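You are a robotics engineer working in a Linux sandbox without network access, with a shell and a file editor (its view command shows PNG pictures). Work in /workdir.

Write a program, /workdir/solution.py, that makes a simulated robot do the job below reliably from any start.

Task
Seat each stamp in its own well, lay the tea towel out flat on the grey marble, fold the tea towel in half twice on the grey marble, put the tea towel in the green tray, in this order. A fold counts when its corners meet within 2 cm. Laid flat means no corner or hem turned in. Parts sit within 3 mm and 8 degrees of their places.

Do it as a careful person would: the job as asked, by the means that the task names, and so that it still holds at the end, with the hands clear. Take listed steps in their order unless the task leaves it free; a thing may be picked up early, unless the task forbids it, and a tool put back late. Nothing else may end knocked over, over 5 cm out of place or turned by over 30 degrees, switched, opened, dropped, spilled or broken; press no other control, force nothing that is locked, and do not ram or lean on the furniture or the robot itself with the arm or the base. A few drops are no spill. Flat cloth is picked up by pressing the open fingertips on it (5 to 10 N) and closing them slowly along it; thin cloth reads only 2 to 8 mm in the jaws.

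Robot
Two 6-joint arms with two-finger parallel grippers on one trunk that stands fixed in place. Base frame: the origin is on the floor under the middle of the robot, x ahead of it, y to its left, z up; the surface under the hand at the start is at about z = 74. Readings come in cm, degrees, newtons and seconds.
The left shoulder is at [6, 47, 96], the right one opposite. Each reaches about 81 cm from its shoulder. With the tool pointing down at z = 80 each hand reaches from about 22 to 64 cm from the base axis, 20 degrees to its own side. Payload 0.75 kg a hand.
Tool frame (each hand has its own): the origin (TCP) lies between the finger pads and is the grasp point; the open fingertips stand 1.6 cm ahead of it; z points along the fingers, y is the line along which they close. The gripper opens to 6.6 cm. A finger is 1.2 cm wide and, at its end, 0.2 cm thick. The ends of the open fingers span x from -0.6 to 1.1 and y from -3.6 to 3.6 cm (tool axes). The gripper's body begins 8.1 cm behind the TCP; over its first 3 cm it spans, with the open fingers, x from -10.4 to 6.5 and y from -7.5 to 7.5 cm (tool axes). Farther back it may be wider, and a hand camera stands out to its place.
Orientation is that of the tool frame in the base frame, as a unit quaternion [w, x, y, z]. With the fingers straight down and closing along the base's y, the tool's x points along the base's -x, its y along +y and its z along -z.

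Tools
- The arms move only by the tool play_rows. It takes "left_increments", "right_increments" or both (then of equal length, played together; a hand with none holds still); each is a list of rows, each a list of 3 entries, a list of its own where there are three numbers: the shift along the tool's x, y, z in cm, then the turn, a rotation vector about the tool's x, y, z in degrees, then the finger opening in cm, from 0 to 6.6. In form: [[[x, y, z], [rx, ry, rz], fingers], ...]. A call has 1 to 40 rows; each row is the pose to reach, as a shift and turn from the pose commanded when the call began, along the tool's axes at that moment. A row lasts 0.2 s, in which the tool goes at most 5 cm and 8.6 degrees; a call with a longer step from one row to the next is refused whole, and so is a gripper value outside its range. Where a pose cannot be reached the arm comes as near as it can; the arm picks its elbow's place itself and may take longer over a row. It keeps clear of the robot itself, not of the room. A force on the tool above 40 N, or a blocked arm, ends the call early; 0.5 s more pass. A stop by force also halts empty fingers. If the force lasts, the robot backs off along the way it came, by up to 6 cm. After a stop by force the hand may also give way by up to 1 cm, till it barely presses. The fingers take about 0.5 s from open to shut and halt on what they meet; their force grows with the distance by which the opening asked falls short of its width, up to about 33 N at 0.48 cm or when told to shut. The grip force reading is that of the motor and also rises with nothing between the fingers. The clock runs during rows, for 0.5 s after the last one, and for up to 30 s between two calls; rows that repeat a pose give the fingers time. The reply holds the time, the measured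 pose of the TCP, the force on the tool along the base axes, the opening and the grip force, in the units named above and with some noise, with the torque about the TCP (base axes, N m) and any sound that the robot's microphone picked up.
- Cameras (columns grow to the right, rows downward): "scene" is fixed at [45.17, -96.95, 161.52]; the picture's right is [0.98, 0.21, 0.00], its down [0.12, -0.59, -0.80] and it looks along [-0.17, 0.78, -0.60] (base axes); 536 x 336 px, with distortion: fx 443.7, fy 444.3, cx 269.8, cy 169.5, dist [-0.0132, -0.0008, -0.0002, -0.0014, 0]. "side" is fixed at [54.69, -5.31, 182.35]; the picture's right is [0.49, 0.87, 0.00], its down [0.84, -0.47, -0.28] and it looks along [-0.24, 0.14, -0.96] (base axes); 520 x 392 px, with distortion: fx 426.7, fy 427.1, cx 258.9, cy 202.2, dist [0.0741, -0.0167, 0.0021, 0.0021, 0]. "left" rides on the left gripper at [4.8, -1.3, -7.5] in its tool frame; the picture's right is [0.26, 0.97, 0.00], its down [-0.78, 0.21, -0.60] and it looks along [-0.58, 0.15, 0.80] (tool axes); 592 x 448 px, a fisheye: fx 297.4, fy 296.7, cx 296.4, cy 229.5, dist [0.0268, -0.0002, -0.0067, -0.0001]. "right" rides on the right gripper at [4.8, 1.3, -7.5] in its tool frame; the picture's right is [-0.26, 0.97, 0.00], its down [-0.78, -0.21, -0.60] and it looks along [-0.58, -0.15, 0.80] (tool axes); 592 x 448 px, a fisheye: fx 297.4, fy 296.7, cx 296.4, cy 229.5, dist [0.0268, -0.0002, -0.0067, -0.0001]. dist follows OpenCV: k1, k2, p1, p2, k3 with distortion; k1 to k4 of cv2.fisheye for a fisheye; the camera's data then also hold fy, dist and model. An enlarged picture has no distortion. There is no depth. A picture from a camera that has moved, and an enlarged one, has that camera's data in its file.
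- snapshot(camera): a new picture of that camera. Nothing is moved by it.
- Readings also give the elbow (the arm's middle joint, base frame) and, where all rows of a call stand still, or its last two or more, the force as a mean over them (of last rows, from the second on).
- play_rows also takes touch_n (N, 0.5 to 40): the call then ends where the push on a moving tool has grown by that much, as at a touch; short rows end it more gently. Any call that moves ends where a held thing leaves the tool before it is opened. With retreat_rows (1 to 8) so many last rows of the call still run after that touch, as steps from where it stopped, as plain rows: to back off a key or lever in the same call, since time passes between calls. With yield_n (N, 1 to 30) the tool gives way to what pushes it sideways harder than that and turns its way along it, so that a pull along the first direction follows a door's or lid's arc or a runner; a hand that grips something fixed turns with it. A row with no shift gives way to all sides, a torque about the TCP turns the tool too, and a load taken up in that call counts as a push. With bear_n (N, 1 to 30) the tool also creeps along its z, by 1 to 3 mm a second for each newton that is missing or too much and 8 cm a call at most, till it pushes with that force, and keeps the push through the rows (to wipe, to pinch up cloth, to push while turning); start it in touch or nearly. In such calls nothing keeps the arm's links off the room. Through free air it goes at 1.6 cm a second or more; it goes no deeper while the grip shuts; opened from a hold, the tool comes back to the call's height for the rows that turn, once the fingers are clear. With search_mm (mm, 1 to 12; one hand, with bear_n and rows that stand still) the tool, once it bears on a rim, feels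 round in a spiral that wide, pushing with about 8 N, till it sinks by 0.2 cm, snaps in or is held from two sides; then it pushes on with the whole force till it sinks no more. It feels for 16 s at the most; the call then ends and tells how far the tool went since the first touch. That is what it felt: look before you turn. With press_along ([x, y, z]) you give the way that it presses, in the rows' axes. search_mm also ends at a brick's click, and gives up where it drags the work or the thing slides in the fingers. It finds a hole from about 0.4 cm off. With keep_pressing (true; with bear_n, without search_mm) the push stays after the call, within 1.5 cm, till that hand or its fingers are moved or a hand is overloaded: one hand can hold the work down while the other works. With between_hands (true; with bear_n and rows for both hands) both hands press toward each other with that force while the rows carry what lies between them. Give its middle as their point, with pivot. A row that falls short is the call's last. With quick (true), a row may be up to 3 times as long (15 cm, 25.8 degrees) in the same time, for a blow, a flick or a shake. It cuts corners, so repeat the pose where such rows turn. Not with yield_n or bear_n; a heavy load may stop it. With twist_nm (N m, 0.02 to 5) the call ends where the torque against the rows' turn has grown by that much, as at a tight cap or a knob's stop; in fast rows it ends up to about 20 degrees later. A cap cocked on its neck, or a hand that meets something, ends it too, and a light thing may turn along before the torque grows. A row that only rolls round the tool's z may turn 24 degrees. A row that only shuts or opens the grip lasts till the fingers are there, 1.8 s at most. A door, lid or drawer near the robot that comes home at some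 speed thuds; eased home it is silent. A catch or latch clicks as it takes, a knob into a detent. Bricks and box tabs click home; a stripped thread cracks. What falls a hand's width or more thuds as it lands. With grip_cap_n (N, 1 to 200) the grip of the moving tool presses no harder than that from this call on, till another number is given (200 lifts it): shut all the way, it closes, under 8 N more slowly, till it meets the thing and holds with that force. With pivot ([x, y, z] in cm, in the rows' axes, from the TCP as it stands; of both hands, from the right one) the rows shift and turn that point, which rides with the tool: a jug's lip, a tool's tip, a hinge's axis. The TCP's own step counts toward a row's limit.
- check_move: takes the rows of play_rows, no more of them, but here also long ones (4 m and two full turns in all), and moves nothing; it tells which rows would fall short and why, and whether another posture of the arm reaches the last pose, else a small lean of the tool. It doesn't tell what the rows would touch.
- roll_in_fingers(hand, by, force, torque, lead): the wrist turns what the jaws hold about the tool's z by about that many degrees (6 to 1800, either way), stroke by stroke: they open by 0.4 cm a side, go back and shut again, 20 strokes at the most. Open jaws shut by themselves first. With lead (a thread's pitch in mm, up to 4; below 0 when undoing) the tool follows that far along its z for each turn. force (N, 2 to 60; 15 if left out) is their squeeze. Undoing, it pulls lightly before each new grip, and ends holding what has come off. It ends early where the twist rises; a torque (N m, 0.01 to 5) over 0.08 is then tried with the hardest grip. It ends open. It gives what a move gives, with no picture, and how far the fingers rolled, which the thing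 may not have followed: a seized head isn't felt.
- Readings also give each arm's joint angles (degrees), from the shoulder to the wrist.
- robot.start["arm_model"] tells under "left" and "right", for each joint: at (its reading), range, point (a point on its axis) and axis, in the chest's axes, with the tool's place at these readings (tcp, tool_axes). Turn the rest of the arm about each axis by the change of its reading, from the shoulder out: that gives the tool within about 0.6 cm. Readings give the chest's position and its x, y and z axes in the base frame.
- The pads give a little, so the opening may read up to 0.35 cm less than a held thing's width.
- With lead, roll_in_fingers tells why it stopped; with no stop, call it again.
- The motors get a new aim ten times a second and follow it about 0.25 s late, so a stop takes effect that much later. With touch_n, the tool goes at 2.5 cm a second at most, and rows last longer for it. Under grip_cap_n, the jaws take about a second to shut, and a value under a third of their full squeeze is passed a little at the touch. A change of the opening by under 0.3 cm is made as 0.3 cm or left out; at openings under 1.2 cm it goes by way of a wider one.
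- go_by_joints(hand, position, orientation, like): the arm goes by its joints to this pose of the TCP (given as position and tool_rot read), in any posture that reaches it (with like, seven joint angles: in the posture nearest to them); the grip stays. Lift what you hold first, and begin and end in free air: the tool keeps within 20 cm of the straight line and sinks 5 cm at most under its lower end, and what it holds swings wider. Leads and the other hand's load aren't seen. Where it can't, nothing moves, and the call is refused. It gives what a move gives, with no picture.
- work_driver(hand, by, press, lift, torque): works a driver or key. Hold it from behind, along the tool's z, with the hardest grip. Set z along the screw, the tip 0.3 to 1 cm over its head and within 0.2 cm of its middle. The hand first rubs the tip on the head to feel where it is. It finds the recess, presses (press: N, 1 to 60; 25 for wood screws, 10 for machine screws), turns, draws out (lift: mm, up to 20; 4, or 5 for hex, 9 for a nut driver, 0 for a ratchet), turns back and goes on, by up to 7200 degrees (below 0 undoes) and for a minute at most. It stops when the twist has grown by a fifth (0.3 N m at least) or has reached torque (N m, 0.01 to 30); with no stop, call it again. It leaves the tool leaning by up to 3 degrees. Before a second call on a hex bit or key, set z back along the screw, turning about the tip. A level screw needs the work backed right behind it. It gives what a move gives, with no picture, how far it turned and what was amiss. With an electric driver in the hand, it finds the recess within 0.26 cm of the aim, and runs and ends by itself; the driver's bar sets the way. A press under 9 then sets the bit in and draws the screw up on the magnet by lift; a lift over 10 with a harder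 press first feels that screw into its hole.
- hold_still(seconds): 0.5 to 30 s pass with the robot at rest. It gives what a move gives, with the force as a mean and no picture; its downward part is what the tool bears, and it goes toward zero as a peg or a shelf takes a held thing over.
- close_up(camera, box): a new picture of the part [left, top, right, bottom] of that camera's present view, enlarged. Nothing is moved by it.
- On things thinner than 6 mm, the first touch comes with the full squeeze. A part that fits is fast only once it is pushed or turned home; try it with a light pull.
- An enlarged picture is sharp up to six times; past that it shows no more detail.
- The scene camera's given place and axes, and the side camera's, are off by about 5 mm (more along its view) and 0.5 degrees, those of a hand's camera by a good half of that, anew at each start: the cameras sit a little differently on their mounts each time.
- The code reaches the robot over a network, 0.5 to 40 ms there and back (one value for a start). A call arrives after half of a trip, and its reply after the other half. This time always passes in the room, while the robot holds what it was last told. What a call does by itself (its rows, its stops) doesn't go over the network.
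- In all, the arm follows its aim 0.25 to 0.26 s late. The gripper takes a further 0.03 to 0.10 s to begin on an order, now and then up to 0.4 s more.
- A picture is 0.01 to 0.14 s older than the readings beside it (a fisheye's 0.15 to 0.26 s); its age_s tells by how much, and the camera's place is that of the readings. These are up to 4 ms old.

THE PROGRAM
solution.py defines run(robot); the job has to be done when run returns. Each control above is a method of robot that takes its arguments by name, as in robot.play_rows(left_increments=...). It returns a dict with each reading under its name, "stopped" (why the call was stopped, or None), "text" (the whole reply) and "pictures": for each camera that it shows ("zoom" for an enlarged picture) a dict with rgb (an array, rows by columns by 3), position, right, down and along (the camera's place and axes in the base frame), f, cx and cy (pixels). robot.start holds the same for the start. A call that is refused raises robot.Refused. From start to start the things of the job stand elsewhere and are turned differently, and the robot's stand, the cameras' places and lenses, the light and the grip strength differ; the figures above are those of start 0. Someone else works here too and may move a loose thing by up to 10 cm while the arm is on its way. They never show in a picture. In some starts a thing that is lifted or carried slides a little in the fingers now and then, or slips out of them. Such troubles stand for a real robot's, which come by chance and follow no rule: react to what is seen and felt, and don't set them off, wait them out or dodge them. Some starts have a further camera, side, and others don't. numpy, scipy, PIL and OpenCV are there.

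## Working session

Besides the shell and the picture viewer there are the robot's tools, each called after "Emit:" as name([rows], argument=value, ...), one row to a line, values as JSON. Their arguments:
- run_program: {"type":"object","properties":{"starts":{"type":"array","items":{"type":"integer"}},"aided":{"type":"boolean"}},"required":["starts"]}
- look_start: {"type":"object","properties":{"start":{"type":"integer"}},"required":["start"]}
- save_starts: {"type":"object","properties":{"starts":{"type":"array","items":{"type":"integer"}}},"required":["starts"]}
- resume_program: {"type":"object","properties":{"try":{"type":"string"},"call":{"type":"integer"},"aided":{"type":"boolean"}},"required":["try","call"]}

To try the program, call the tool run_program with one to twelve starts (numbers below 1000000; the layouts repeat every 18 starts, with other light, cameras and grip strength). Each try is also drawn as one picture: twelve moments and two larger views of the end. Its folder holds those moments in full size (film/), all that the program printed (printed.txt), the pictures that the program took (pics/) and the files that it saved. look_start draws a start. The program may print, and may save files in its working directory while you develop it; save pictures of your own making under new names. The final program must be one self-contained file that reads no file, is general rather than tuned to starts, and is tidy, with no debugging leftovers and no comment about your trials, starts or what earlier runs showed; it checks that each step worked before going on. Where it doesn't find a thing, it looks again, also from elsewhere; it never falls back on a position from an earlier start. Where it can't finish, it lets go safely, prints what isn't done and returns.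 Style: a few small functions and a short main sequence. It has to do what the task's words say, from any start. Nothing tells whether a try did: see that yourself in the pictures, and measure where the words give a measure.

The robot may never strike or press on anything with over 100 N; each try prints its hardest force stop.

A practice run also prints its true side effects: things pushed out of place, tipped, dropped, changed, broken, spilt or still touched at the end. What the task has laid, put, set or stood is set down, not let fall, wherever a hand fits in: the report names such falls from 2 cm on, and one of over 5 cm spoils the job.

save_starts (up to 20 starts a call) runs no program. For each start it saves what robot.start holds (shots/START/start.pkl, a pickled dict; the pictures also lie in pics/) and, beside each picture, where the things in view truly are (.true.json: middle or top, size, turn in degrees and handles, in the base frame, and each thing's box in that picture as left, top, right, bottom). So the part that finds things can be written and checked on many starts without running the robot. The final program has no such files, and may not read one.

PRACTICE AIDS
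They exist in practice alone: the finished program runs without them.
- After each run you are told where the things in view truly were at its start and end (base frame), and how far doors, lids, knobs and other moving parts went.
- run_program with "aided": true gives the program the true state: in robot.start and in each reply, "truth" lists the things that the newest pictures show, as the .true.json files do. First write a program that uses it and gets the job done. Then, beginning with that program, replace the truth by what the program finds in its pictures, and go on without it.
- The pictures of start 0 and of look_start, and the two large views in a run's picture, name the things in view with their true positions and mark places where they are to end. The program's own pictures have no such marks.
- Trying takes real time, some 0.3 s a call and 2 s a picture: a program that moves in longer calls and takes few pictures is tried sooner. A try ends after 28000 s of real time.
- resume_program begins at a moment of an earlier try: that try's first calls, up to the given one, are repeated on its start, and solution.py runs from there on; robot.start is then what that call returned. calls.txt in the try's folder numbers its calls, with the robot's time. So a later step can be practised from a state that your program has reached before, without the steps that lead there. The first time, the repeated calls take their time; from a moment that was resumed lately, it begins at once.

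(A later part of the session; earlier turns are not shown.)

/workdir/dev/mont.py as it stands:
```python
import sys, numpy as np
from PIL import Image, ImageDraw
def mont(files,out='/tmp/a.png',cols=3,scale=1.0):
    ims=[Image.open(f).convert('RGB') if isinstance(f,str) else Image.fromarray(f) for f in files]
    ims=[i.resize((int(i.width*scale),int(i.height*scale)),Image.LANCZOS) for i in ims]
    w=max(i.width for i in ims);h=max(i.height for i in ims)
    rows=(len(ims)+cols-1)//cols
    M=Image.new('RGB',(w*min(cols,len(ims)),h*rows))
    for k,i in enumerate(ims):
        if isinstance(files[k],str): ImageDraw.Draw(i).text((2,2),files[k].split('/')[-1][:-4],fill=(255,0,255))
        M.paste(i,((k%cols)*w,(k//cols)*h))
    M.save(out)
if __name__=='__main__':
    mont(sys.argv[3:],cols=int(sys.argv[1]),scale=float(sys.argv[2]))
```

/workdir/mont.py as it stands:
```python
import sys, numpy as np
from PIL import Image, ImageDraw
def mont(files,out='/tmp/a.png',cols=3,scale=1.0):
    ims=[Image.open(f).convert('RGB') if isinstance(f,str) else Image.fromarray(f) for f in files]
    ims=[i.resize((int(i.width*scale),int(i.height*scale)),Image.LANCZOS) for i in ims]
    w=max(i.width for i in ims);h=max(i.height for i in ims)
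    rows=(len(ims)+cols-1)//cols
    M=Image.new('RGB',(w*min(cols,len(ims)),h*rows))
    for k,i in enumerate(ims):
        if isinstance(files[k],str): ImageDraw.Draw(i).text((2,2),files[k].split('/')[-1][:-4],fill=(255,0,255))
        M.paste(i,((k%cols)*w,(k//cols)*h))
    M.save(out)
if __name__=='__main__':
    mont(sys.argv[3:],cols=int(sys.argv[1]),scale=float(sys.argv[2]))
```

```bash
cd /workdir; for s in 6 9 11; do echo == $s; ls runs/071_start$s/dbg/*.jpg | tr '\n' ' '; echo; grep -v '^   note' runs/071_start$s/log.txt | cut -c1-220; done; python3 dev/mont.py 5 1 runs/071_start6/dbg/00[3-9]*.jpg runs/071_start11/dbg/00[3-9]*.jpg
```

```text
== 6
runs/071_start6/dbg/001_survey.jpg runs/071_start6/dbg/002_take_corner.jpg runs/071_start6/dbg/003_take_corner.jpg runs/071_start6/dbg/004_take_corner.jpg runs/071_start6/dbg/005_take_corner.jpg runs/071_start6/dbg/006_take_corner.jpg runs/071_start6/dbg/007_take_corner.jpg runs/071_start6/dbg/008_survey.jpg 
VARIANT 10 09:43:26
[57s/96] find_tray (array([39.56, 48.65]), -1.507415771484375) None None
site [41.   15.67] [39.56 48.65]
[66s/108] survey sides [22.49 14.6  20.09 17.03] misfit 17.47 17.47 hem 1 [[41.1,5.9,74.1],[47.6,18.4,74.1],[37.0,32.1,74.1],[38.9,23.2,76.8]] 0.22 top 79.7
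[87s/192] pinch left spot [43.1  8.2] miss [ 0.2 -0.1  0.2] lean 1 w 3.4 gap 0.3 nearest c0 2.0
[88s/199] lift left True [0.3] [[41.6,7.1,76.9],[47.7,18.4,74.1],[37.0,32.2,74.1],[38.2,23.0,76.1]] 0.23 top 79.5
[88s/199] take_corner left (np.float64(0.68), 1, 18)
[92s/223] raise_towel left [[41.6,7.2,113.8],[49.7,6.5,74.4],[35.8,20.5,74.1],[39.0,11.4,85.9]] 0.17 top 115.0
[112s/298] take_corner right None
[134s/369] take_corner right None
[156s/437] take_corner right None
[176s/495] take_corner right None
[198s/549] take_corner right None
no trailing corner of the towel was found; starting anew
[211s/578] let_go left [[38.4,24.3,78.4],[29.1,16.2,74.5],[21.5,6.4,74.1],[50.9,17.2,74.1]] 0.32 top 79.8
[219s/589] survey sides [28.27 15.16 29.71 15.9 ] misfit 11.57 11.18 hem 1 [[38.4,24.3,78.4],[29.1,16.2,74.5],[21.5,6.4,74.1],[50.9,17.2,74.1]] 0.32 top 79.8
FAILED Trouble('the towel could not be laid flat')
== 9
runs/071_start9/dbg/001_survey.jpg runs/071_start9/dbg/002_take_corner.jpg runs/071_start9/dbg/003_take_corner.jpg runs/071_start9/dbg/004_take_corner.jpg runs/071_start9/dbg/005_take_corner.jpg runs/071_start9/dbg/006_take_corner.jpg runs/071_start9/dbg/007_take_corner.jpg runs/071_start9/dbg/008_take_corner.jpg runs/071_start9/dbg/009_survey.jpg 
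VARIANT 9 09:43:26
[56s/99] find_tray (array([40.02, 48.17]), 5.247138977050781) None None
site [41.17 15.  ] [40.02 48.17]
[65s/111] survey sides [19.72  8.17 25.87 14.1 ] misfit 17.76 17.76 hem -1 [[38.7,8.0,74.1],[43.0,22.6,74.1],[29.7,32.1,74.1],[35.6,23.5,77.4]] 0.2 top 79.5
[85s/162] pinch left spot [40.4 10.1] miss [0.1 0.2 0.1] lean 1 w 3.4 gap 0.0 nearest c0 3.9
[86s/167] lift left False [0.0] [[40.0,6.9,74.1],[43.0,22.6,74.1],[29.7,32.1,74.1],[35.4,23.5,77.3]] 0.21 top 79.1
[109s/223] pinch left spot [41.4  9.5] miss [-0.2  0.1  0.2] lean 1 w 4.2 gap 0.31 nearest c0 2.5
[110s/230] lift left True [0.2] [[39.3,8.1,75.3],[43.1,22.2,74.1],[29.8,32.1,74.1],[35.5,22.6,77.3]] 0.21 top 79.1
[110s/230] take_corner left (np.float64(0.78), 1, 36)
[115s/251] raise_towel left [[39.7,7.5,113.1],[48.8,5.8,75.7],[31.8,20.4,74.1],[37.6,6.8,86.9]] 0.15 top 114.9
[136s/325] take_corner right None
[157s/391] take_corner right None
[179s/459] take_corner right None
[199s/517] take_corner right None
[221s/571] take_corner right None
no trailing corner of the towel was found; starting anew
[234s/600] let_go left [[37.4,24.6,76.0],[33.7,12.1,74.2],[24.7,3.5,74.1],[46.8,21.8,74.5]] 0.26 top 79.5
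[241s/612] survey sides [26.61 13.53 29.59 11.44] misfit 14.43 12.46 hem -1 [[37.4,24.6,76.0],[33.7,12.1,74.2],[24.7,3.5,74.1],[46.8,21.8,74.5]] 0.26 top 79.5
FAILED Trouble('the towel could not be laid flat')
== 11
runs/071_start11/dbg/001_survey.jpg runs/071_start11/dbg/002_take_corner.jpg runs/071_start11/dbg/003_take_corner.jpg runs/071_start11/dbg/004_take_corner.jpg runs/071_start11/dbg/005_take_corner.jpg runs/071_start11/dbg/006_take_corner.jpg runs/071_start11/dbg/007_take_corner.jpg runs/071_start11/dbg/008_survey.jpg 
VARIANT 6 09:43:23
[58s/97] find_tray (array([40.01, 48.97]), 1.7899105548858643) None None
site [40.83 15.5 ] [40.01 48.97]
[66s/110] survey sides [19.68 14.21 19.52 16.32] misfit 17.91 17.91 hem 1 [[37.5,4.4,74.1],[41.8,17.6,74.1],[28.6,26.4,74.1],[32.1,16.2,77.8]] 0.2 top 81.1
[87s/161] pinch left spot [39.1  7.1] miss [0.1 0.1 0.3] lean 1 w 3.4 gap 0.24 nearest c0 2.2
[88s/166] lift left True [0.24] [[39.0,4.9,76.3],[41.8,17.6,74.1],[28.6,26.4,74.1],[31.9,16.3,77.5]] 0.2 top 81.0
[88s/166] take_corner left (np.float64(0.83), 1, 24)
[92s/189] raise_towel left [[39.6,5.3,112.9],[44.6,3.1,77.4],[31.2,17.6,74.1],[41.9,4.5,85.2]] 0.14 top 115.0
[113s/267] take_corner right None
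[134s/343] take_corner right None
[156s/412] take_corner right None
[177s/477] take_corner right None
[199s/538] take_corner right None
no trailing corner of the towel was found; starting anew
[212s/578] let_go left [[38.2,26.1,79.1],[37.8,19.3,74.1],[26.6,0.9,74.1],[50.4,19.4,74.2]] 0.29 top 80.3
[220s/589] survey sides [26.55 14.83 30.75 12.74] misfit 13.43 12.5 hem -1 [[38.2,26.1,79.1],[37.8,19.3,74.1],[26.6,0.9,74.1],[50.4,19.4,74.2]] 0.29 top 80.3
FAILED Trouble('the towel could not be laid flat')
```

View /tmp/a.png

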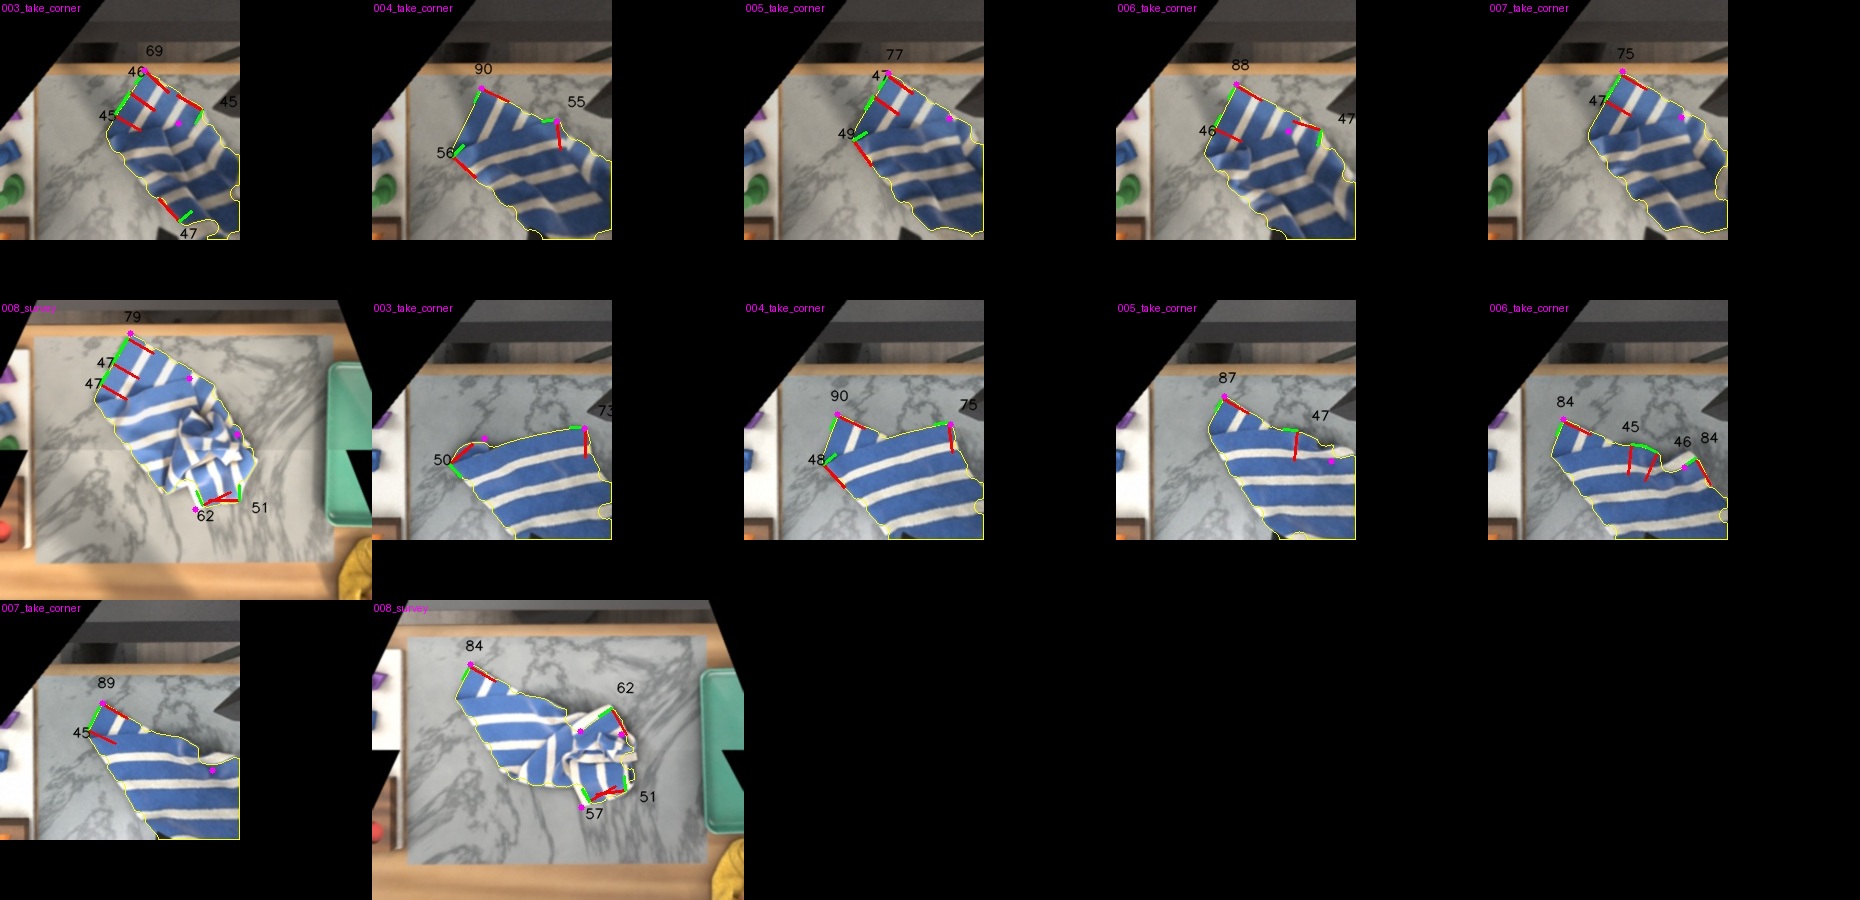

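```bash
cd /workdir; for s in 12 14 16; do echo == $s; grep -v '^   note' runs/071_start$s/log.txt | sed -n '/CHECKPOINT flat/,$p' | cut -c1-250; ls runs/071_start$s/dbg/*.jpg | xargs -n1 basename | tr '\n' ' '; done
```

```text
== 12
CHECKPOINT flat call 142 time 230.8
[250s/704] pinch left spot [54.5 13.7] miss [ 0.1 -0.   0.1] lean 3 w 3.4 gap 0.27 nearest c2 19.9
[251s/706] lift left True [0.24] [[25.9,35.7,74.9],[27.5,-7.9,74.1],[58.5,-5.8,75.0],[57.1,34.4,74.1]] 0.95 top 76.4
[261s/731] slide_into_reach (array([29.45,  9.1 ]), array([52.89, 20.43])) [[22.3,31.4,74.8],[34.8,-9.0,74.1],[63.2,3.4,74.9],[53.5,36.1,74.2]] 0.87 top 77.0
     near end [28.78 13.31] expected [29.45  9.1 ]
[272s/768] slide_into_reach (array([29.91,  9.01]), array([52.42, 20.2 ])) [[19.5,25.2,74.8],[34.9,-8.9,74.1],[63.2,3.5,75.0],[48.5,37.3,74.2]] 0.84 top 77.6
     near end [29.63  9.15] expected [29.91  9.01]
[297s/837] pinch right spot [29.1  9.9] miss [-0.2  0.   0.3] lean 13 w 3.4 gap 0.27 nearest c0 16.9
[298s/839] lift right True [0.27] [[19.4,23.9,74.7],[34.9,-8.9,74.1],[63.2,3.5,75.0],[48.0,37.4,74.2]] 0.83 top 77.2
[316s/894] let_go left right [[31.4,-10.5,75.8],[23.1,-5.0,74.1],[27.4,26.1,74.3],[25.8,19.1,74.4]] 0.55 top 76.0
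[321s/900] see_folded sides [32.44 23.82 35.46 21.12] misfit 5.45 [[31.4,-10.5,75.8],[23.1,-5.0,74.1],[27.4,26.1,74.3],[25.8,19.1,74.4]] 0.55 top 76.0 MAX 36.8 01/23 10.1 7.2 03/12 30.2 31.4
CHECKPOINT half call 195 time 322.5
[341s/945] pinch left spot [46.   6.6] miss [-0.1  0.1  0.1] lean 1 w 6.4 gap 0.43 nearest c0 20.9
[342s/949] lift left True [0.35] [[34.0,-10.5,75.2],[24.6,-4.8,74.1],[31.1,25.7,74.3],[28.5,19.1,74.3]] 0.51 top 77.6
[363s/1040] pinch right spot [26.6  7. ] miss [-0.   0.   0.3] lean 9 w 6.4 gap 0.27 nearest c1 8.5
[364s/1043] lift right True [0.27] [[32.5,-9.3,74.7],[23.6,-1.2,74.1],[31.5,25.6,74.3],[28.8,19.1,74.4]] 0.48 top 78.3
[379s/1096] let_go left right [[28.6,9.3,74.1],[30.3,0.6,74.1],[21.5,6.9,74.1],[26.2,5.6,74.3]] 0.29 top 77.4
[385s/1105] see_folded sides [26.46 17.54 20.1  16.54] misfit 3.43 [[28.6,9.3,74.1],[30.3,0.6,74.1],[21.5,6.9,74.1],[26.2,5.6,74.3]] 0.29 top 77.4 MAX 10.8 01/23 8.9 4.9 03/12 4.4 10.8
CHECKPOINT packet call 224 time 386.3
[391s/1111] find_tray (array([40.6 , 47.04]), -3.251953125) None None
[398.5s/1124s] shut left at [40.35 11.76 76.22] off [ 0.1  -0.18  0.31] F[-11.8, 6.6, 6.1] gap 0.3 q[ 32  58  64  37  83 -42]
    shut [[29.1,9.4,74.1],[30.7,0.7,74.2],[21.4,7.0,74.1],[27.4,5.6,74.3]] 77.3 MAX 11.2 01/23 8.8 6.2 03/12 4.2 11.2
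[400s/1127] lift left True [0.27] [[29.3,9.4,74.1],[31.3,0.8,74.2],[21.3,7.0,74.1],[27.8,5.6,74.3]] 0.29 top 78.7
    end [[45.7,42.1,74.5],[53.0,49.7,75.1],[48.0,39.4,75.8],[48.9,46.6,74.7]] 78.0 MAX 11.5 01/23 10.6 7.3 03/12 5.5 11.5
   tray  {'centre': [40.1, 47.8, 75.1], 'yaw': -93.0, 'tilt': 0, 'foot_top_z': [74.0, 76.2]}
001_survey.jpg 002_take_corner.jpg 003_take_corner.jpg 004_take_corner.jpg 005_take_corner.jpg 006_survey.jpg 007_take_corner.jpg 008_survey.jpg 009_close_view.jpg 010_find_near_end.jpg 011_find_near_end.jpg 012_close_view.jpg 013_see_folded.jpg 014_see_folded.jpg 015_put_in_tray.jpg == 14
CHECKPOINT flat call 142 time 235.5
[254s/739] pinch left spot [53.3 15.3] miss [-0.1 -0.   0. ] lean 1 w 3.4 gap 0.22 nearest c3 20.0
[256s/744] lift left True [0.22] [[26.5,38.1,75.0],[25.6,-5.9,74.3],[56.7,-5.6,74.1],[57.5,34.8,74.1]] 0.95 top 76.1
[266s/769] slide_into_reach (array([28.67,  9.48]), array([52.  , 21.81])) [[22.1,34.3,74.9],[34.1,-8.0,74.3],[63.0,3.6,74.1],[53.0,39.0,74.1]] 0.92 top 77.1
     near end [28.47 12.47] expected [28.67  9.48]
[278s/802] slide_into_reach (array([29.56,  8.88]), array([51.11, 22.17])) [[19.3,29.4,74.9],[35.0,-8.4,74.3],[63.2,4.8,74.1],[49.4,39.3,74.1]] 0.89 top 77.1
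     near end [27.83 13.15] expected [29.56  8.88]
[290s/840] slide_into_reach (array([29.66,  8.96]), array([51.01, 21.88])) [[18.3,24.9,74.9],[35.1,-8.4,74.3],[63.3,5.0,74.1],[46.5,39.1,74.1]] 0.85 top 77.9
     near end [28.88 10.36] expected [29.66  8.96]
[314s/907] pinch right spot [28.4 10.7] miss [-0.1 -0.   0.2] lean 15 w 3.4 gap 0.29 nearest c0 16.3
[314s/910] lift right True [0.29] [[18.3,23.6,74.7],[35.1,-8.4,74.3],[63.3,5.0,74.1],[45.9,39.1,74.1]] 0.84 top 77.4
[328s/955] let_go left right [[22.2,12.7,74.7],[29.6,15.3,74.2],[60.1,14.6,74.8],[53.4,16.6,74.2]] 0.52 top 76.8
[335s/963] see_folded sides [32.63 19.16 33.49 20.8 ] misfit 4.6 [[22.2,12.7,74.7],[29.6,15.3,74.2],[60.1,14.6,74.8],[53.4,16.6,74.2]] 0.52 top 76.8 MAX 37.9 01/23 7.9 7.0 03/12 31.4 30.5
CHECKPOINT half call 204 time 336.1
[349s/990] pinch right spot [40.2 -1.5] miss [-0.  -0.1  0.2] lean 9 w 6.4 gap 0.8 nearest c1 19.2
[350s/993] lift right True [0.29] [[22.5,10.8,74.6],[29.8,14.5,74.2],[59.7,12.2,74.8],[53.4,14.9,74.3]] 0.48 top 77.6
[374s/1060] pinch left spot [40.  15.4] miss [-0.2 -0.1  0.1] lean 1 w 6.4 gap 0.32 nearest c1 7.6
[375s/1064] lift left True [0.32] [[24.4,12.6,74.5],[32.2,14.7,74.1],[57.1,15.0,74.7],[49.9,16.8,74.2]] 0.44 top 78.6
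[388s/1112] let_go left right [[22.1,19.3,74.1],[32.2,21.1,74.1],[26.7,20.6,74.7],[30.1,21.7,74.3]] 0.28 top 78.0
[395s/1119] see_folded sides [23.48 15.76 19.78 18.64] misfit 3.02 [[22.1,19.3,74.1],[32.2,21.1,74.1],[26.7,20.6,74.7],[30.1,21.7,74.3]] 0.28 top 78.0 MAX 10.3 01/23 10.3 3.6 03/12 8.4 5.6
CHECKPOINT packet call 233 time 396.2
[401s/1126] find_tray (array([40.8 , 49.06]), 3.0127766132354736) None None
[408.6s/1139s] shut left at [40.5  13.98 76.35] off [-0.03 -0.17  0.45] F[-18.7, 9.8, 7.9] gap 0.26 q[ 31  58  63  33  87 -46]
    shut [[22.5,19.3,74.1],[32.7,21.1,74.1],[26.6,20.7,74.5],[30.5,21.8,74.2]] 78.0 MAX 10.4 01/23 10.4 4.1 03/12 8.4 6.1
[410s/1142] lift left True [0.26] [[22.5,19.2,74.1],[32.8,21.2,74.1],[26.5,20.8,74.5],[30.6,21.9,74.2]] 0.27 top 78.5
    end [[34.5,39.2,76.4],[29.2,45.0,75.0],[34.7,37.7,77.1],[32.5,47.4,74.8]] 78.4 MAX 10.2 01/23 8.0 10.2 03/12 8.6 9.4
   tray  {'centre': [41.1, 48.9, 75.1], 'yaw': -87.0, 'tilt': 0, 'foot_top_z': [74.0, 76.2]}
001_survey.jpg 002_take_corner.jpg 003_take_corner.jpg 004_take_corner.jpg 005_take_corner.jpg 006_survey.jpg 007_take_corner.jpg 008_survey.jpg 009_close_view.jpg 010_find_near_end.jpg 011_find_near_end.jpg 012_find_near_end.jpg 013_close_view.jpg 014_see_folded.jpg 015_see_folded.jpg 016_put_in_tray.jpg == 16
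CHECKPOINT flat call 157 time 252.4
[272s/729] pinch left spot [54.  13.5] miss [ 0.1 -0.3  0.2] lean 3 w 3.4 gap 0.26 nearest c3 19.3
[273s/731] lift left True [0.26] [[28.0,37.4,74.1],[25.7,-6.3,74.1],[56.8,-7.2,74.1],[55.0,32.5,74.8]] 0.94 top 76.4
[283s/756] slide_into_reach (array([28.08,  9.47]), array([51.92, 20.83])) [[20.5,30.4,74.1],[36.4,-10.0,74.1],[64.0,3.7,74.1],[49.2,35.3,74.1]] 0.9 top 76.7
     near end [28.84  9.23] expected [28.08  9.47]
[307s/825] pinch right spot [28.3  9.8] miss [-0.2 -0.   0.2] lean 12 w 3.4 gap 0.26 nearest c1 20.6
[308s/829] lift right True [0.22] [[19.8,28.6,74.1],[35.7,-9.3,74.1],[64.0,3.9,74.1],[48.2,35.3,74.1]] 0.88 top 77.1
[325s/891] let_go left right [[27.2,-9.7,74.1],[27.7,-8.9,74.1],[26.7,22.4,75.0],[26.8,19.9,74.2]] 0.49 top 76.1
[331s/899] see_folded sides [30.65 20.81 31.8  20.98] misfit 1.23 [[27.2,-9.7,74.1],[27.7,-8.9,74.1],[26.7,22.4,75.0],[26.8,19.9,74.2]] 0.49 top 76.1 MAX 32.1 01/23 0.9 2.6 03/12 29.6 31.3
CHECKPOINT half call 201 time 332.0
[350s/941] pinch left spot [46.4  7. ] miss [-0.2 -0.1  0.3] lean 1 w 6.4 gap 0.38 nearest c3 21.9
[351s/945] lift left True [0.38] [[29.2,-9.5,74.1],[29.6,-8.7,74.1],[28.7,22.4,75.0],[28.6,19.9,74.3]] 0.46 top 77.1
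[372s/1013] pinch right spot [28.5  6.6] miss [-0.1  0.1  0.3] lean 9 w 6.4 gap 0.45 nearest c3 11.0
[373s/1016] lift right True [0.42] [[26.2,-5.0,74.1],[27.5,-5.7,74.1],[27.9,20.4,75.0],[28.0,17.7,74.2]] 0.41 top 78.0
[393s/1084] let_go left right [[26.4,0.5,74.2],[25.1,1.9,74.1],[23.7,1.5,74.8],[26.7,1.5,74.6]] 0.26 top 76.6
[399s/1092] see_folded sides [20.88 16.94 20.38 15.52] misfit 1.42 [[26.4,0.5,74.2],[25.1,1.9,74.1],[23.7,1.5,74.8],[26.7,1.5,74.6]] 0.26 top 76.6 MAX 3.0 01/23 1.9 3.0 03/12 1.1 1.6
CHECKPOINT packet call 230 time 400.3
[405s/1098] find_tray (array([40.62, 46.7 ]), -3.044769287109375) None None
[412.6s/1112s] shut left at [39.31 12.16 76.34] off [ 0.15 -0.22  0.44] F[-16.1, 9.2, 8.2] gap 0.32 q[ 33  59  62  33  87 -45]
    shut [[26.7,0.5,74.2],[25.4,1.9,74.1],[24.3,1.7,75.0],[27.3,1.6,74.6]] 76.7 MAX 3.0 01/23 1.9 3.0 03/12 1.3 1.4
[414s/1114] lift left True [0.29] [[27.0,0.5,74.2],[25.7,1.9,74.2],[24.7,1.6,75.0],[27.7,1.6,74.6]] 0.26 top 77.6
    end [[51.8,40.0,74.6],[50.3,39.1,74.7],[50.7,38.8,75.6],[51.4,41.2,74.8]] 77.2 MAX 2.6 01/23 1.8 2.6 03/12 1.3 1.0
   tray  {'centre': [41.1, 46.8, 75.1], 'yaw': -93.0, 'tilt': 0, 'foot_top_z': [74.0, 76.2]}
001_survey.jpg 002_take_corner.jpg 003_take_corner.jpg 004_take_corner.jpg 005_take_corner.jpg 006_survey.jpg 007_take_corner.jpg 008_survey.jpg 009_close_view.jpg 010_find_near_end.jpg 011_close_view.jpg 012_see_folded.jpg 013_see_folded.jpg 014_put_in_tray.jpg 
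```

```bash
cd /workdir; python3 dev/mont.py 5 1.0 runs/071_start12/dbg/00[89]*.jpg runs/071_start12/dbg/01[0-3]*.jpg runs/071_start14/dbg/008*.jpg runs/071_start14/dbg/01[0-4]*.jpg runs/071_start16/dbg/008*.jpg runs/071_start16/dbg/01[0234]*.jpg
```

```text
(no output)
```

View /tmp/a.png

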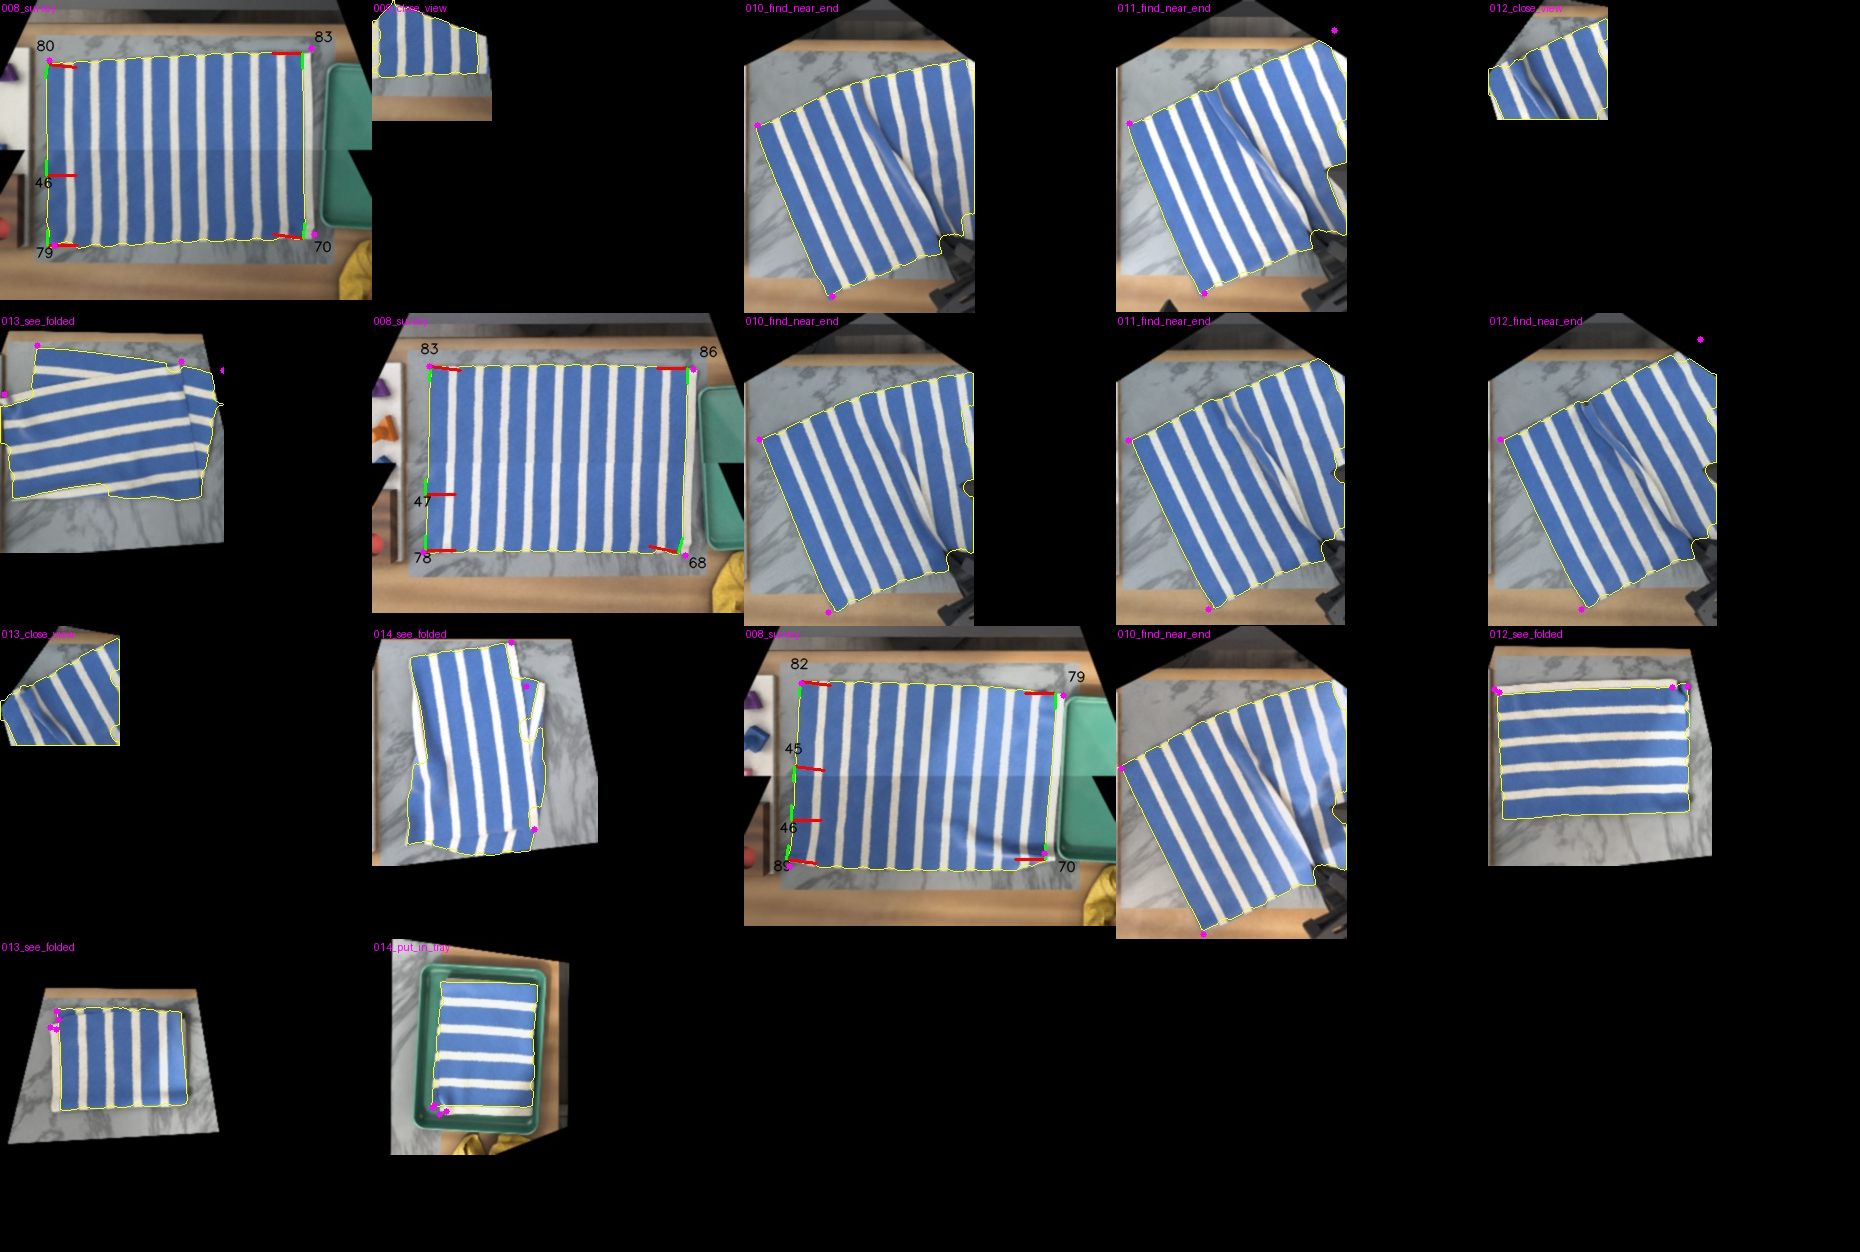

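```bash
cd /workdir; for s in 0 2 15 8; do echo == $s; cut -c1-330 runs/071_start$s/log.txt; done; python3 dev/mont.py 5 1.0 runs/071_start0/dbg/*.jpg runs/071_start2/dbg/*.jpg runs/071_start9/dbg/00[2-8]*.jpg
```

```text
== 0
VARIANT 11 09:43:26
[58s/99] find_tray (array([39.31, 46.6 ]), -6.340187072753906) None None
site [40.83 15.67] [39.31 46.6 ]
[67s/113] survey sides [21.24 20.43 16.43 18.57] misfit 20.29 20.29 hem 1 [[40.7,9.8,74.1],[46.1,22.7,74.1],[33.3,34.6,74.1],[37.0,27.4,76.8]] 0.24 top 79.0
[88s/171] pinch left spot [42.1 12.6] miss [0.1 0.2 0.2] lean 0 w 3.4 gap 0.23 nearest c0 2.5
[89s/177] lift left True [0.26] [[40.2,11.3,76.6],[46.0,22.7,74.1],[33.3,34.6,74.1],[36.6,27.3,76.2]] 0.23 top 78.8
[89s/177] take_corner left (np.float64(0.79), 1, 30)
[96s/217] raise_towel left [[34.9,37.6,127.0],[35.3,39.1,89.5],[35.9,34.5,74.9],[33.7,44.7,99.4]] 0.08 top 129.0
[117s/306] take_corner right None
   note: 124.7 play_rows ['stopped in row 18 (left hand): the held thing left the tool; the commanded pose is now the measured one']
the arms were held up; starting anew
[139s/357] survey sides [17.11 10.44 15.84 15.31] misfit 20.74 20.74 hem 1 [[30.0,-22.9,79.6],[27.5,0.7,77.4],[34.1,-1.2,74.5],[24.5,-12.2,75.1]] 0.2 top 82.0
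FAILED Trouble('the towel could not be laid flat')
== 2
VARIANT 8 09:43:25
[59s/102] find_tray (array([39.85, 56.74]), 12.056769371032715) None None
site [41.33 25.5 ] [39.85 56.74]
[68s/115] survey sides [21.47  8.42 24.94 14.35] misfit 16.75 16.41 hem -1 [[39.0,15.1,74.1],[43.9,29.3,74.1],[32.1,39.6,74.1],[32.9,31.1,76.6]] 0.2 top 79.9
[84s/159] pinch left spot [40.9 17.8] miss [-0.1  0.2  0.1] lean 1 w 3.4 gap 0.11 nearest c0 3.1
[85s/165] lift left True [0.11] [[39.1,16.7,74.8],[43.9,29.3,74.1],[32.1,39.6,74.1],[32.7,31.3,76.5]] 0.2 top 79.4
[85s/165] take_corner left (np.float64(0.58), 1, 30)
[89s/188] raise_towel left [[40.5,16.3,111.5],[44.5,16.8,75.4],[31.9,33.6,74.1],[46.8,15.7,86.0]] 0.19 top 114.7
the towel slipped out of the fingers; starting anew
[114s/278] survey sides [21.58 10.66 17.51  9.29] misfit 19.46 19.46 hem 1 [[29.3,10.8,74.1],[17.5,7.7,80.8],[18.2,-10.7,67.2],[17.6,6.0,68.7]] 0.19 top 81.6
FAILED Trouble('the towel could not be laid flat')
== 15
VARIANT 4 09:42:41
[70s] find_tray raised the green tray was not found
FAILED Trouble('the green tray was not found')
== 8
VARIANT 0 09:42:38
[56s/96] find_tray (array([41.05, 36.04]), 1.5911160707473755) None None
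site [41.5   5.33] [41.05 36.04]
[64s/109] survey sides [23.85 11.97 22.01 14.53] misfit 15.99 15.99 hem 1 [[38.2,-7.8,74.1],[41.7,5.4,74.1],[28.4,16.1,74.1],[32.7,9.0,77.0]] 0.21 top 80.0
[69s/119] take_corner left None
[91s/177] pinch right spot [39.9 -5.3] miss [-0.1  0.2  0.1] lean 0 w 3.4 gap 0.27 nearest c0 2.4
[92s/184] lift right True [0.27] [[38.1,-6.8,76.8],[41.7,5.4,74.1],[28.4,16.1,74.1],[32.6,9.0,77.0]] 0.21 top 79.9
[92s/184] take_corner right (np.float64(0.87), 1, 36)
[97s/208] raise_towel right [[38.5,-6.5,112.9],[44.9,-8.2,76.0],[33.3,4.4,74.1],[35.8,-5.0,85.7]] 0.13 top 115.2
[130s/350] pinch left spot [39.4  5.7] miss [0.3 0.3 0.1] lean 1 w 3.4 gap 0.25 nearest c2 1.1
[131s/357] lift left True [0.23] [[53.6,-11.4,104.7],[43.8,-0.9,75.5],[39.0,6.9,76.8],[56.8,-7.4,76.8]] 0.18 top 106.1
[131s/357] take_corner left (np.float64(0.93), 1, -84)
[143s/410] stretch 47.8 [0.21, 0.25] [[50.4,-20.1,107.1],[49.7,12.4,81.5],[50.2,30.6,107.0],[53.6,5.6,94.4]] 0.22 top 108.4
[149s/438] lay [[28.1,-19.8,75.5],[54.7,11.4,74.1],[27.5,23.1,75.9],[44.3,3.7,74.4]] 0.42 top 77.0
[152s/450] let_go left [[28.0,-19.9,75.3],[54.7,11.1,74.1],[27.0,22.0,76.8],[44.2,3.6,74.4]] 0.43 top 77.3
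[160s/483] survey sides [23.73 24.07 36.56 21.74] misfit 14.67 14.67 hem -1 [[27.8,-19.9,75.2],[54.7,10.9,74.1],[27.0,22.0,76.8],[44.1,3.5,74.4]] 0.43 top 77.4
[181s/553] pinch left spot [53.1 11.3] miss [-0.1 -0.   0.3] lean 12 w 3.4 gap 0.25 nearest c1 1.4
[182s/558] lift left True [0.25] [[27.7,-20.0,75.1],[53.8,11.8,75.6],[29.2,21.7,77.1],[43.9,3.4,74.6]] 0.42 top 78.0
[182s/558] take_corner left (np.float64(0.7), -1, -138)
[190s/584] stretch 40.8 [0.25, 0.25] [[28.5,-19.0,107.1],[28.7,25.1,105.4],[27.4,26.6,79.6],[31.0,-15.8,78.4]] 0.11 top 108.4
[198s/608] lay [[54.1,-19.1,75.9],[54.2,24.4,74.1],[26.1,26.2,74.6],[24.9,-18.3,74.1]] 0.96 top 77.2
[201s/613] let_go left right [[55.1,-19.4,74.1],[56.8,24.4,74.1],[26.1,26.3,74.6],[24.9,-18.3,74.1]] 0.97 top 75.6
[210s/627] survey sides [42.09 30.97 43.19 31.19] misfit 1.06 12.37 hem -1 [[55.1,-19.4,74.1],[56.8,24.4,74.1],[26.1,26.3,74.6],[24.9,-18.3,74.1]] 0.97 top 75.6
CHECKPOINT flat call 142 time 212.2
[232s/659] pinch left spot [54.4  2.5] miss [ 0.4 -0.4  0.5] lean 31 w 3.4 gap 0.0 nearest c1 20.5
[233s/661] lift left False [0.0] [[55.1,-20.0,74.1],[58.2,22.3,74.1],[27.4,26.0,74.6],[24.9,-18.3,74.1]] 0.96 top 75.5
FAILED Trouble('the fingers did not catch the towel')
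```

View /tmp/a.png

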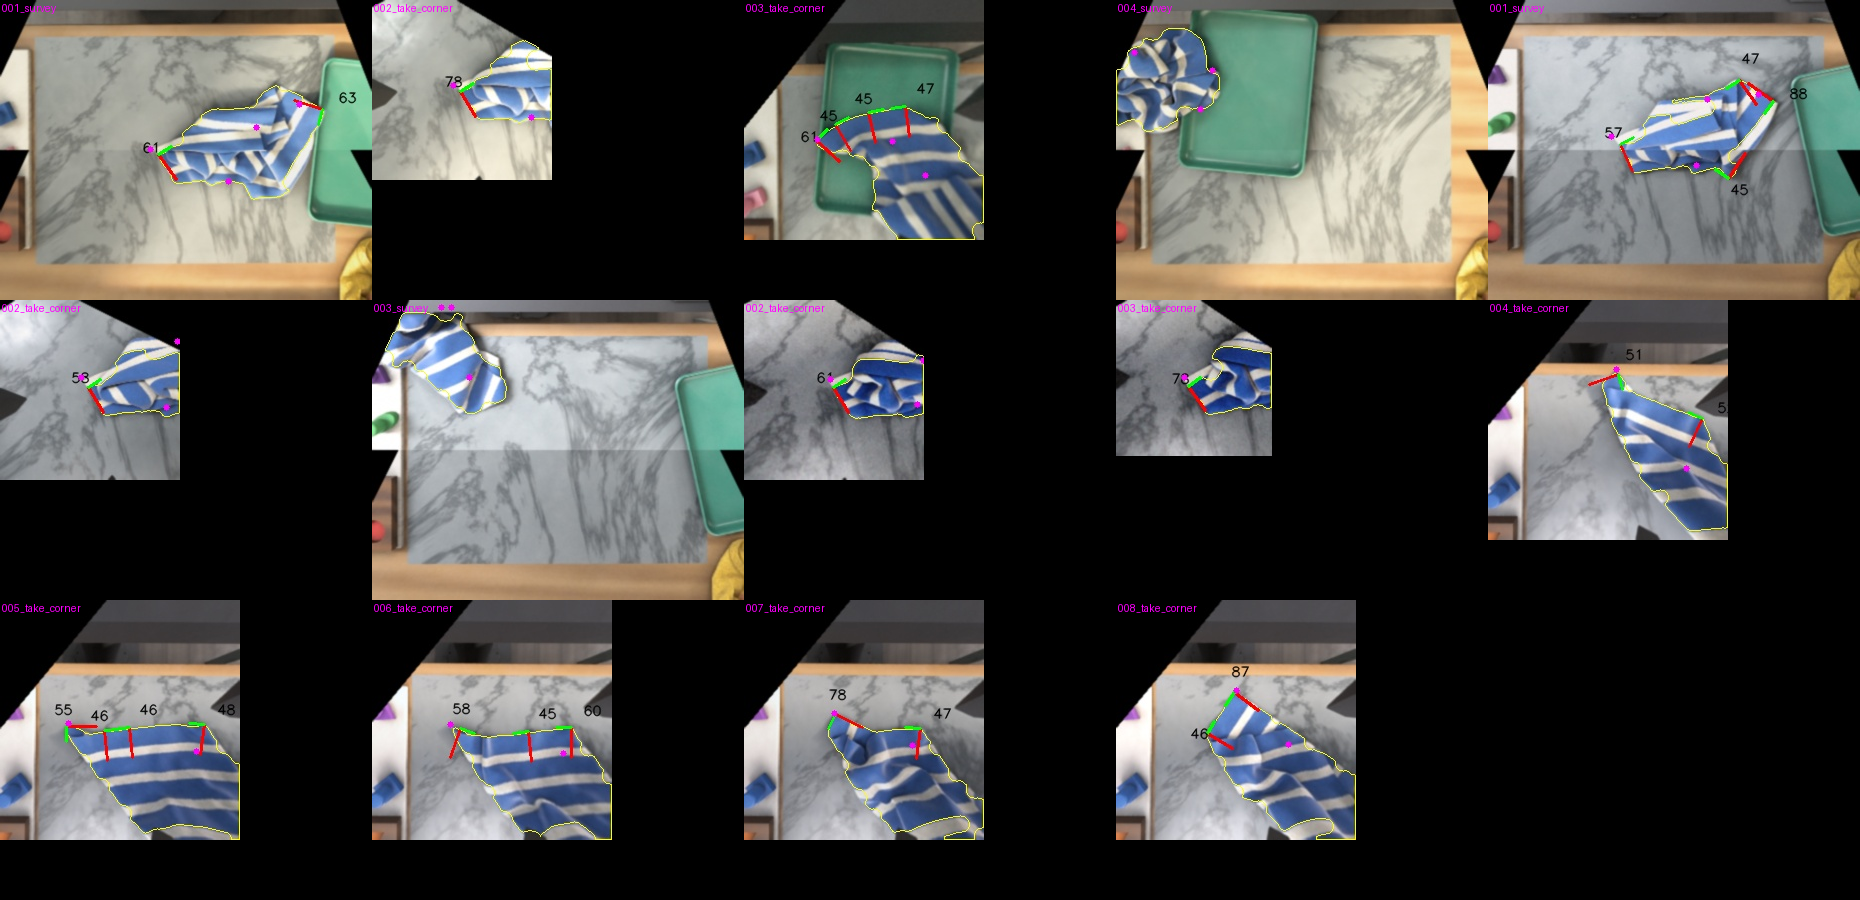

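```bash
cd /workdir; ls runs/071_start0 runs/071_start0/film runs/071_start15/pics | head -80; sed -n 40,75p runs/071_start0/calls.txt | cut -c1-150; python3 dev/mont.py 4 0.8 runs/071_start0/film/*
```

```text
runs/071_start0:
calls.txt
dbg
film
film.png
log.txt
pics
printed.txt
solution.py

runs/071_start0/film:
00_0s.png
01_13s.png
02_25s.png
03_38s.png
04_50s.png
05_63s.png
06_69s.png
07_81s.png
08_96s.png
09_113s.png
10_128s.png
11_139s.png

runs/071_start15/pics:
000_left.json
000_left.png
000_right.json
000_right.png
000_scene.json
000_scene.png
000_side.json
000_side.png
004_left.json
004_left.png
008_left.json
008_left.png
011_left.json
011_left.png
015_left.json
015_left.png
018_left.json
018_left.png
022_left.json
022_left.png
027_right.json
027_right.png
030_right.json
030_right.png
034_right.json
034_right.png
037_right.json
037_right.png
041_right.json
041_right.png
044_right.json
044_right.png
052_zoom.json
052_zoom.png
057_zoom.json
057_zoom.png
061_zoom.json
061_zoom.png
066_zoom.json
066_zoom.png
070_zoom.json
070_zoom.png
075_zoom.json
075_zoom.png
40 49.2 s go_by_joints
41 50.3 s play_rows
42 52.5 s go_by_joints
43 53.5 s hold_still
44 53.5 s close_up
45 54.5 s play_rows
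46 57.1 s go_by_joints
47 58.2 s hold_still
48 58.2 s close_up
49 59.0 s go_by_joints
50 60.0 s play_rows
51 62.7 s go_by_joints
52 63.7 s hold_still
53 63.8 s close_up
54 64.9 s play_rows
55 65.9 s go_by_joints
56 66.9 s hold_still
57 66.9 s close_up
58 68.8 s go_by_joints
59 70.2 s go_by_joints
60 71.2 s hold_still
61 71.2 s close_up
62 74.9 s play_rows
63 76.1 s play_rows
64 77.2 s play_rows
65 78.3 s play_rows
66 79.5 s play_rows
67 81.0 s play_rows
68 87.6 s play_rows
69 88.7 s play_rows
70 95.9 s play_rows
71 96.7 s go_by_joints
72 105.4 s play_rows
73 107.0 s hold_still
74 113.1 s play_rows
75 115.7 s go_by_joints
```

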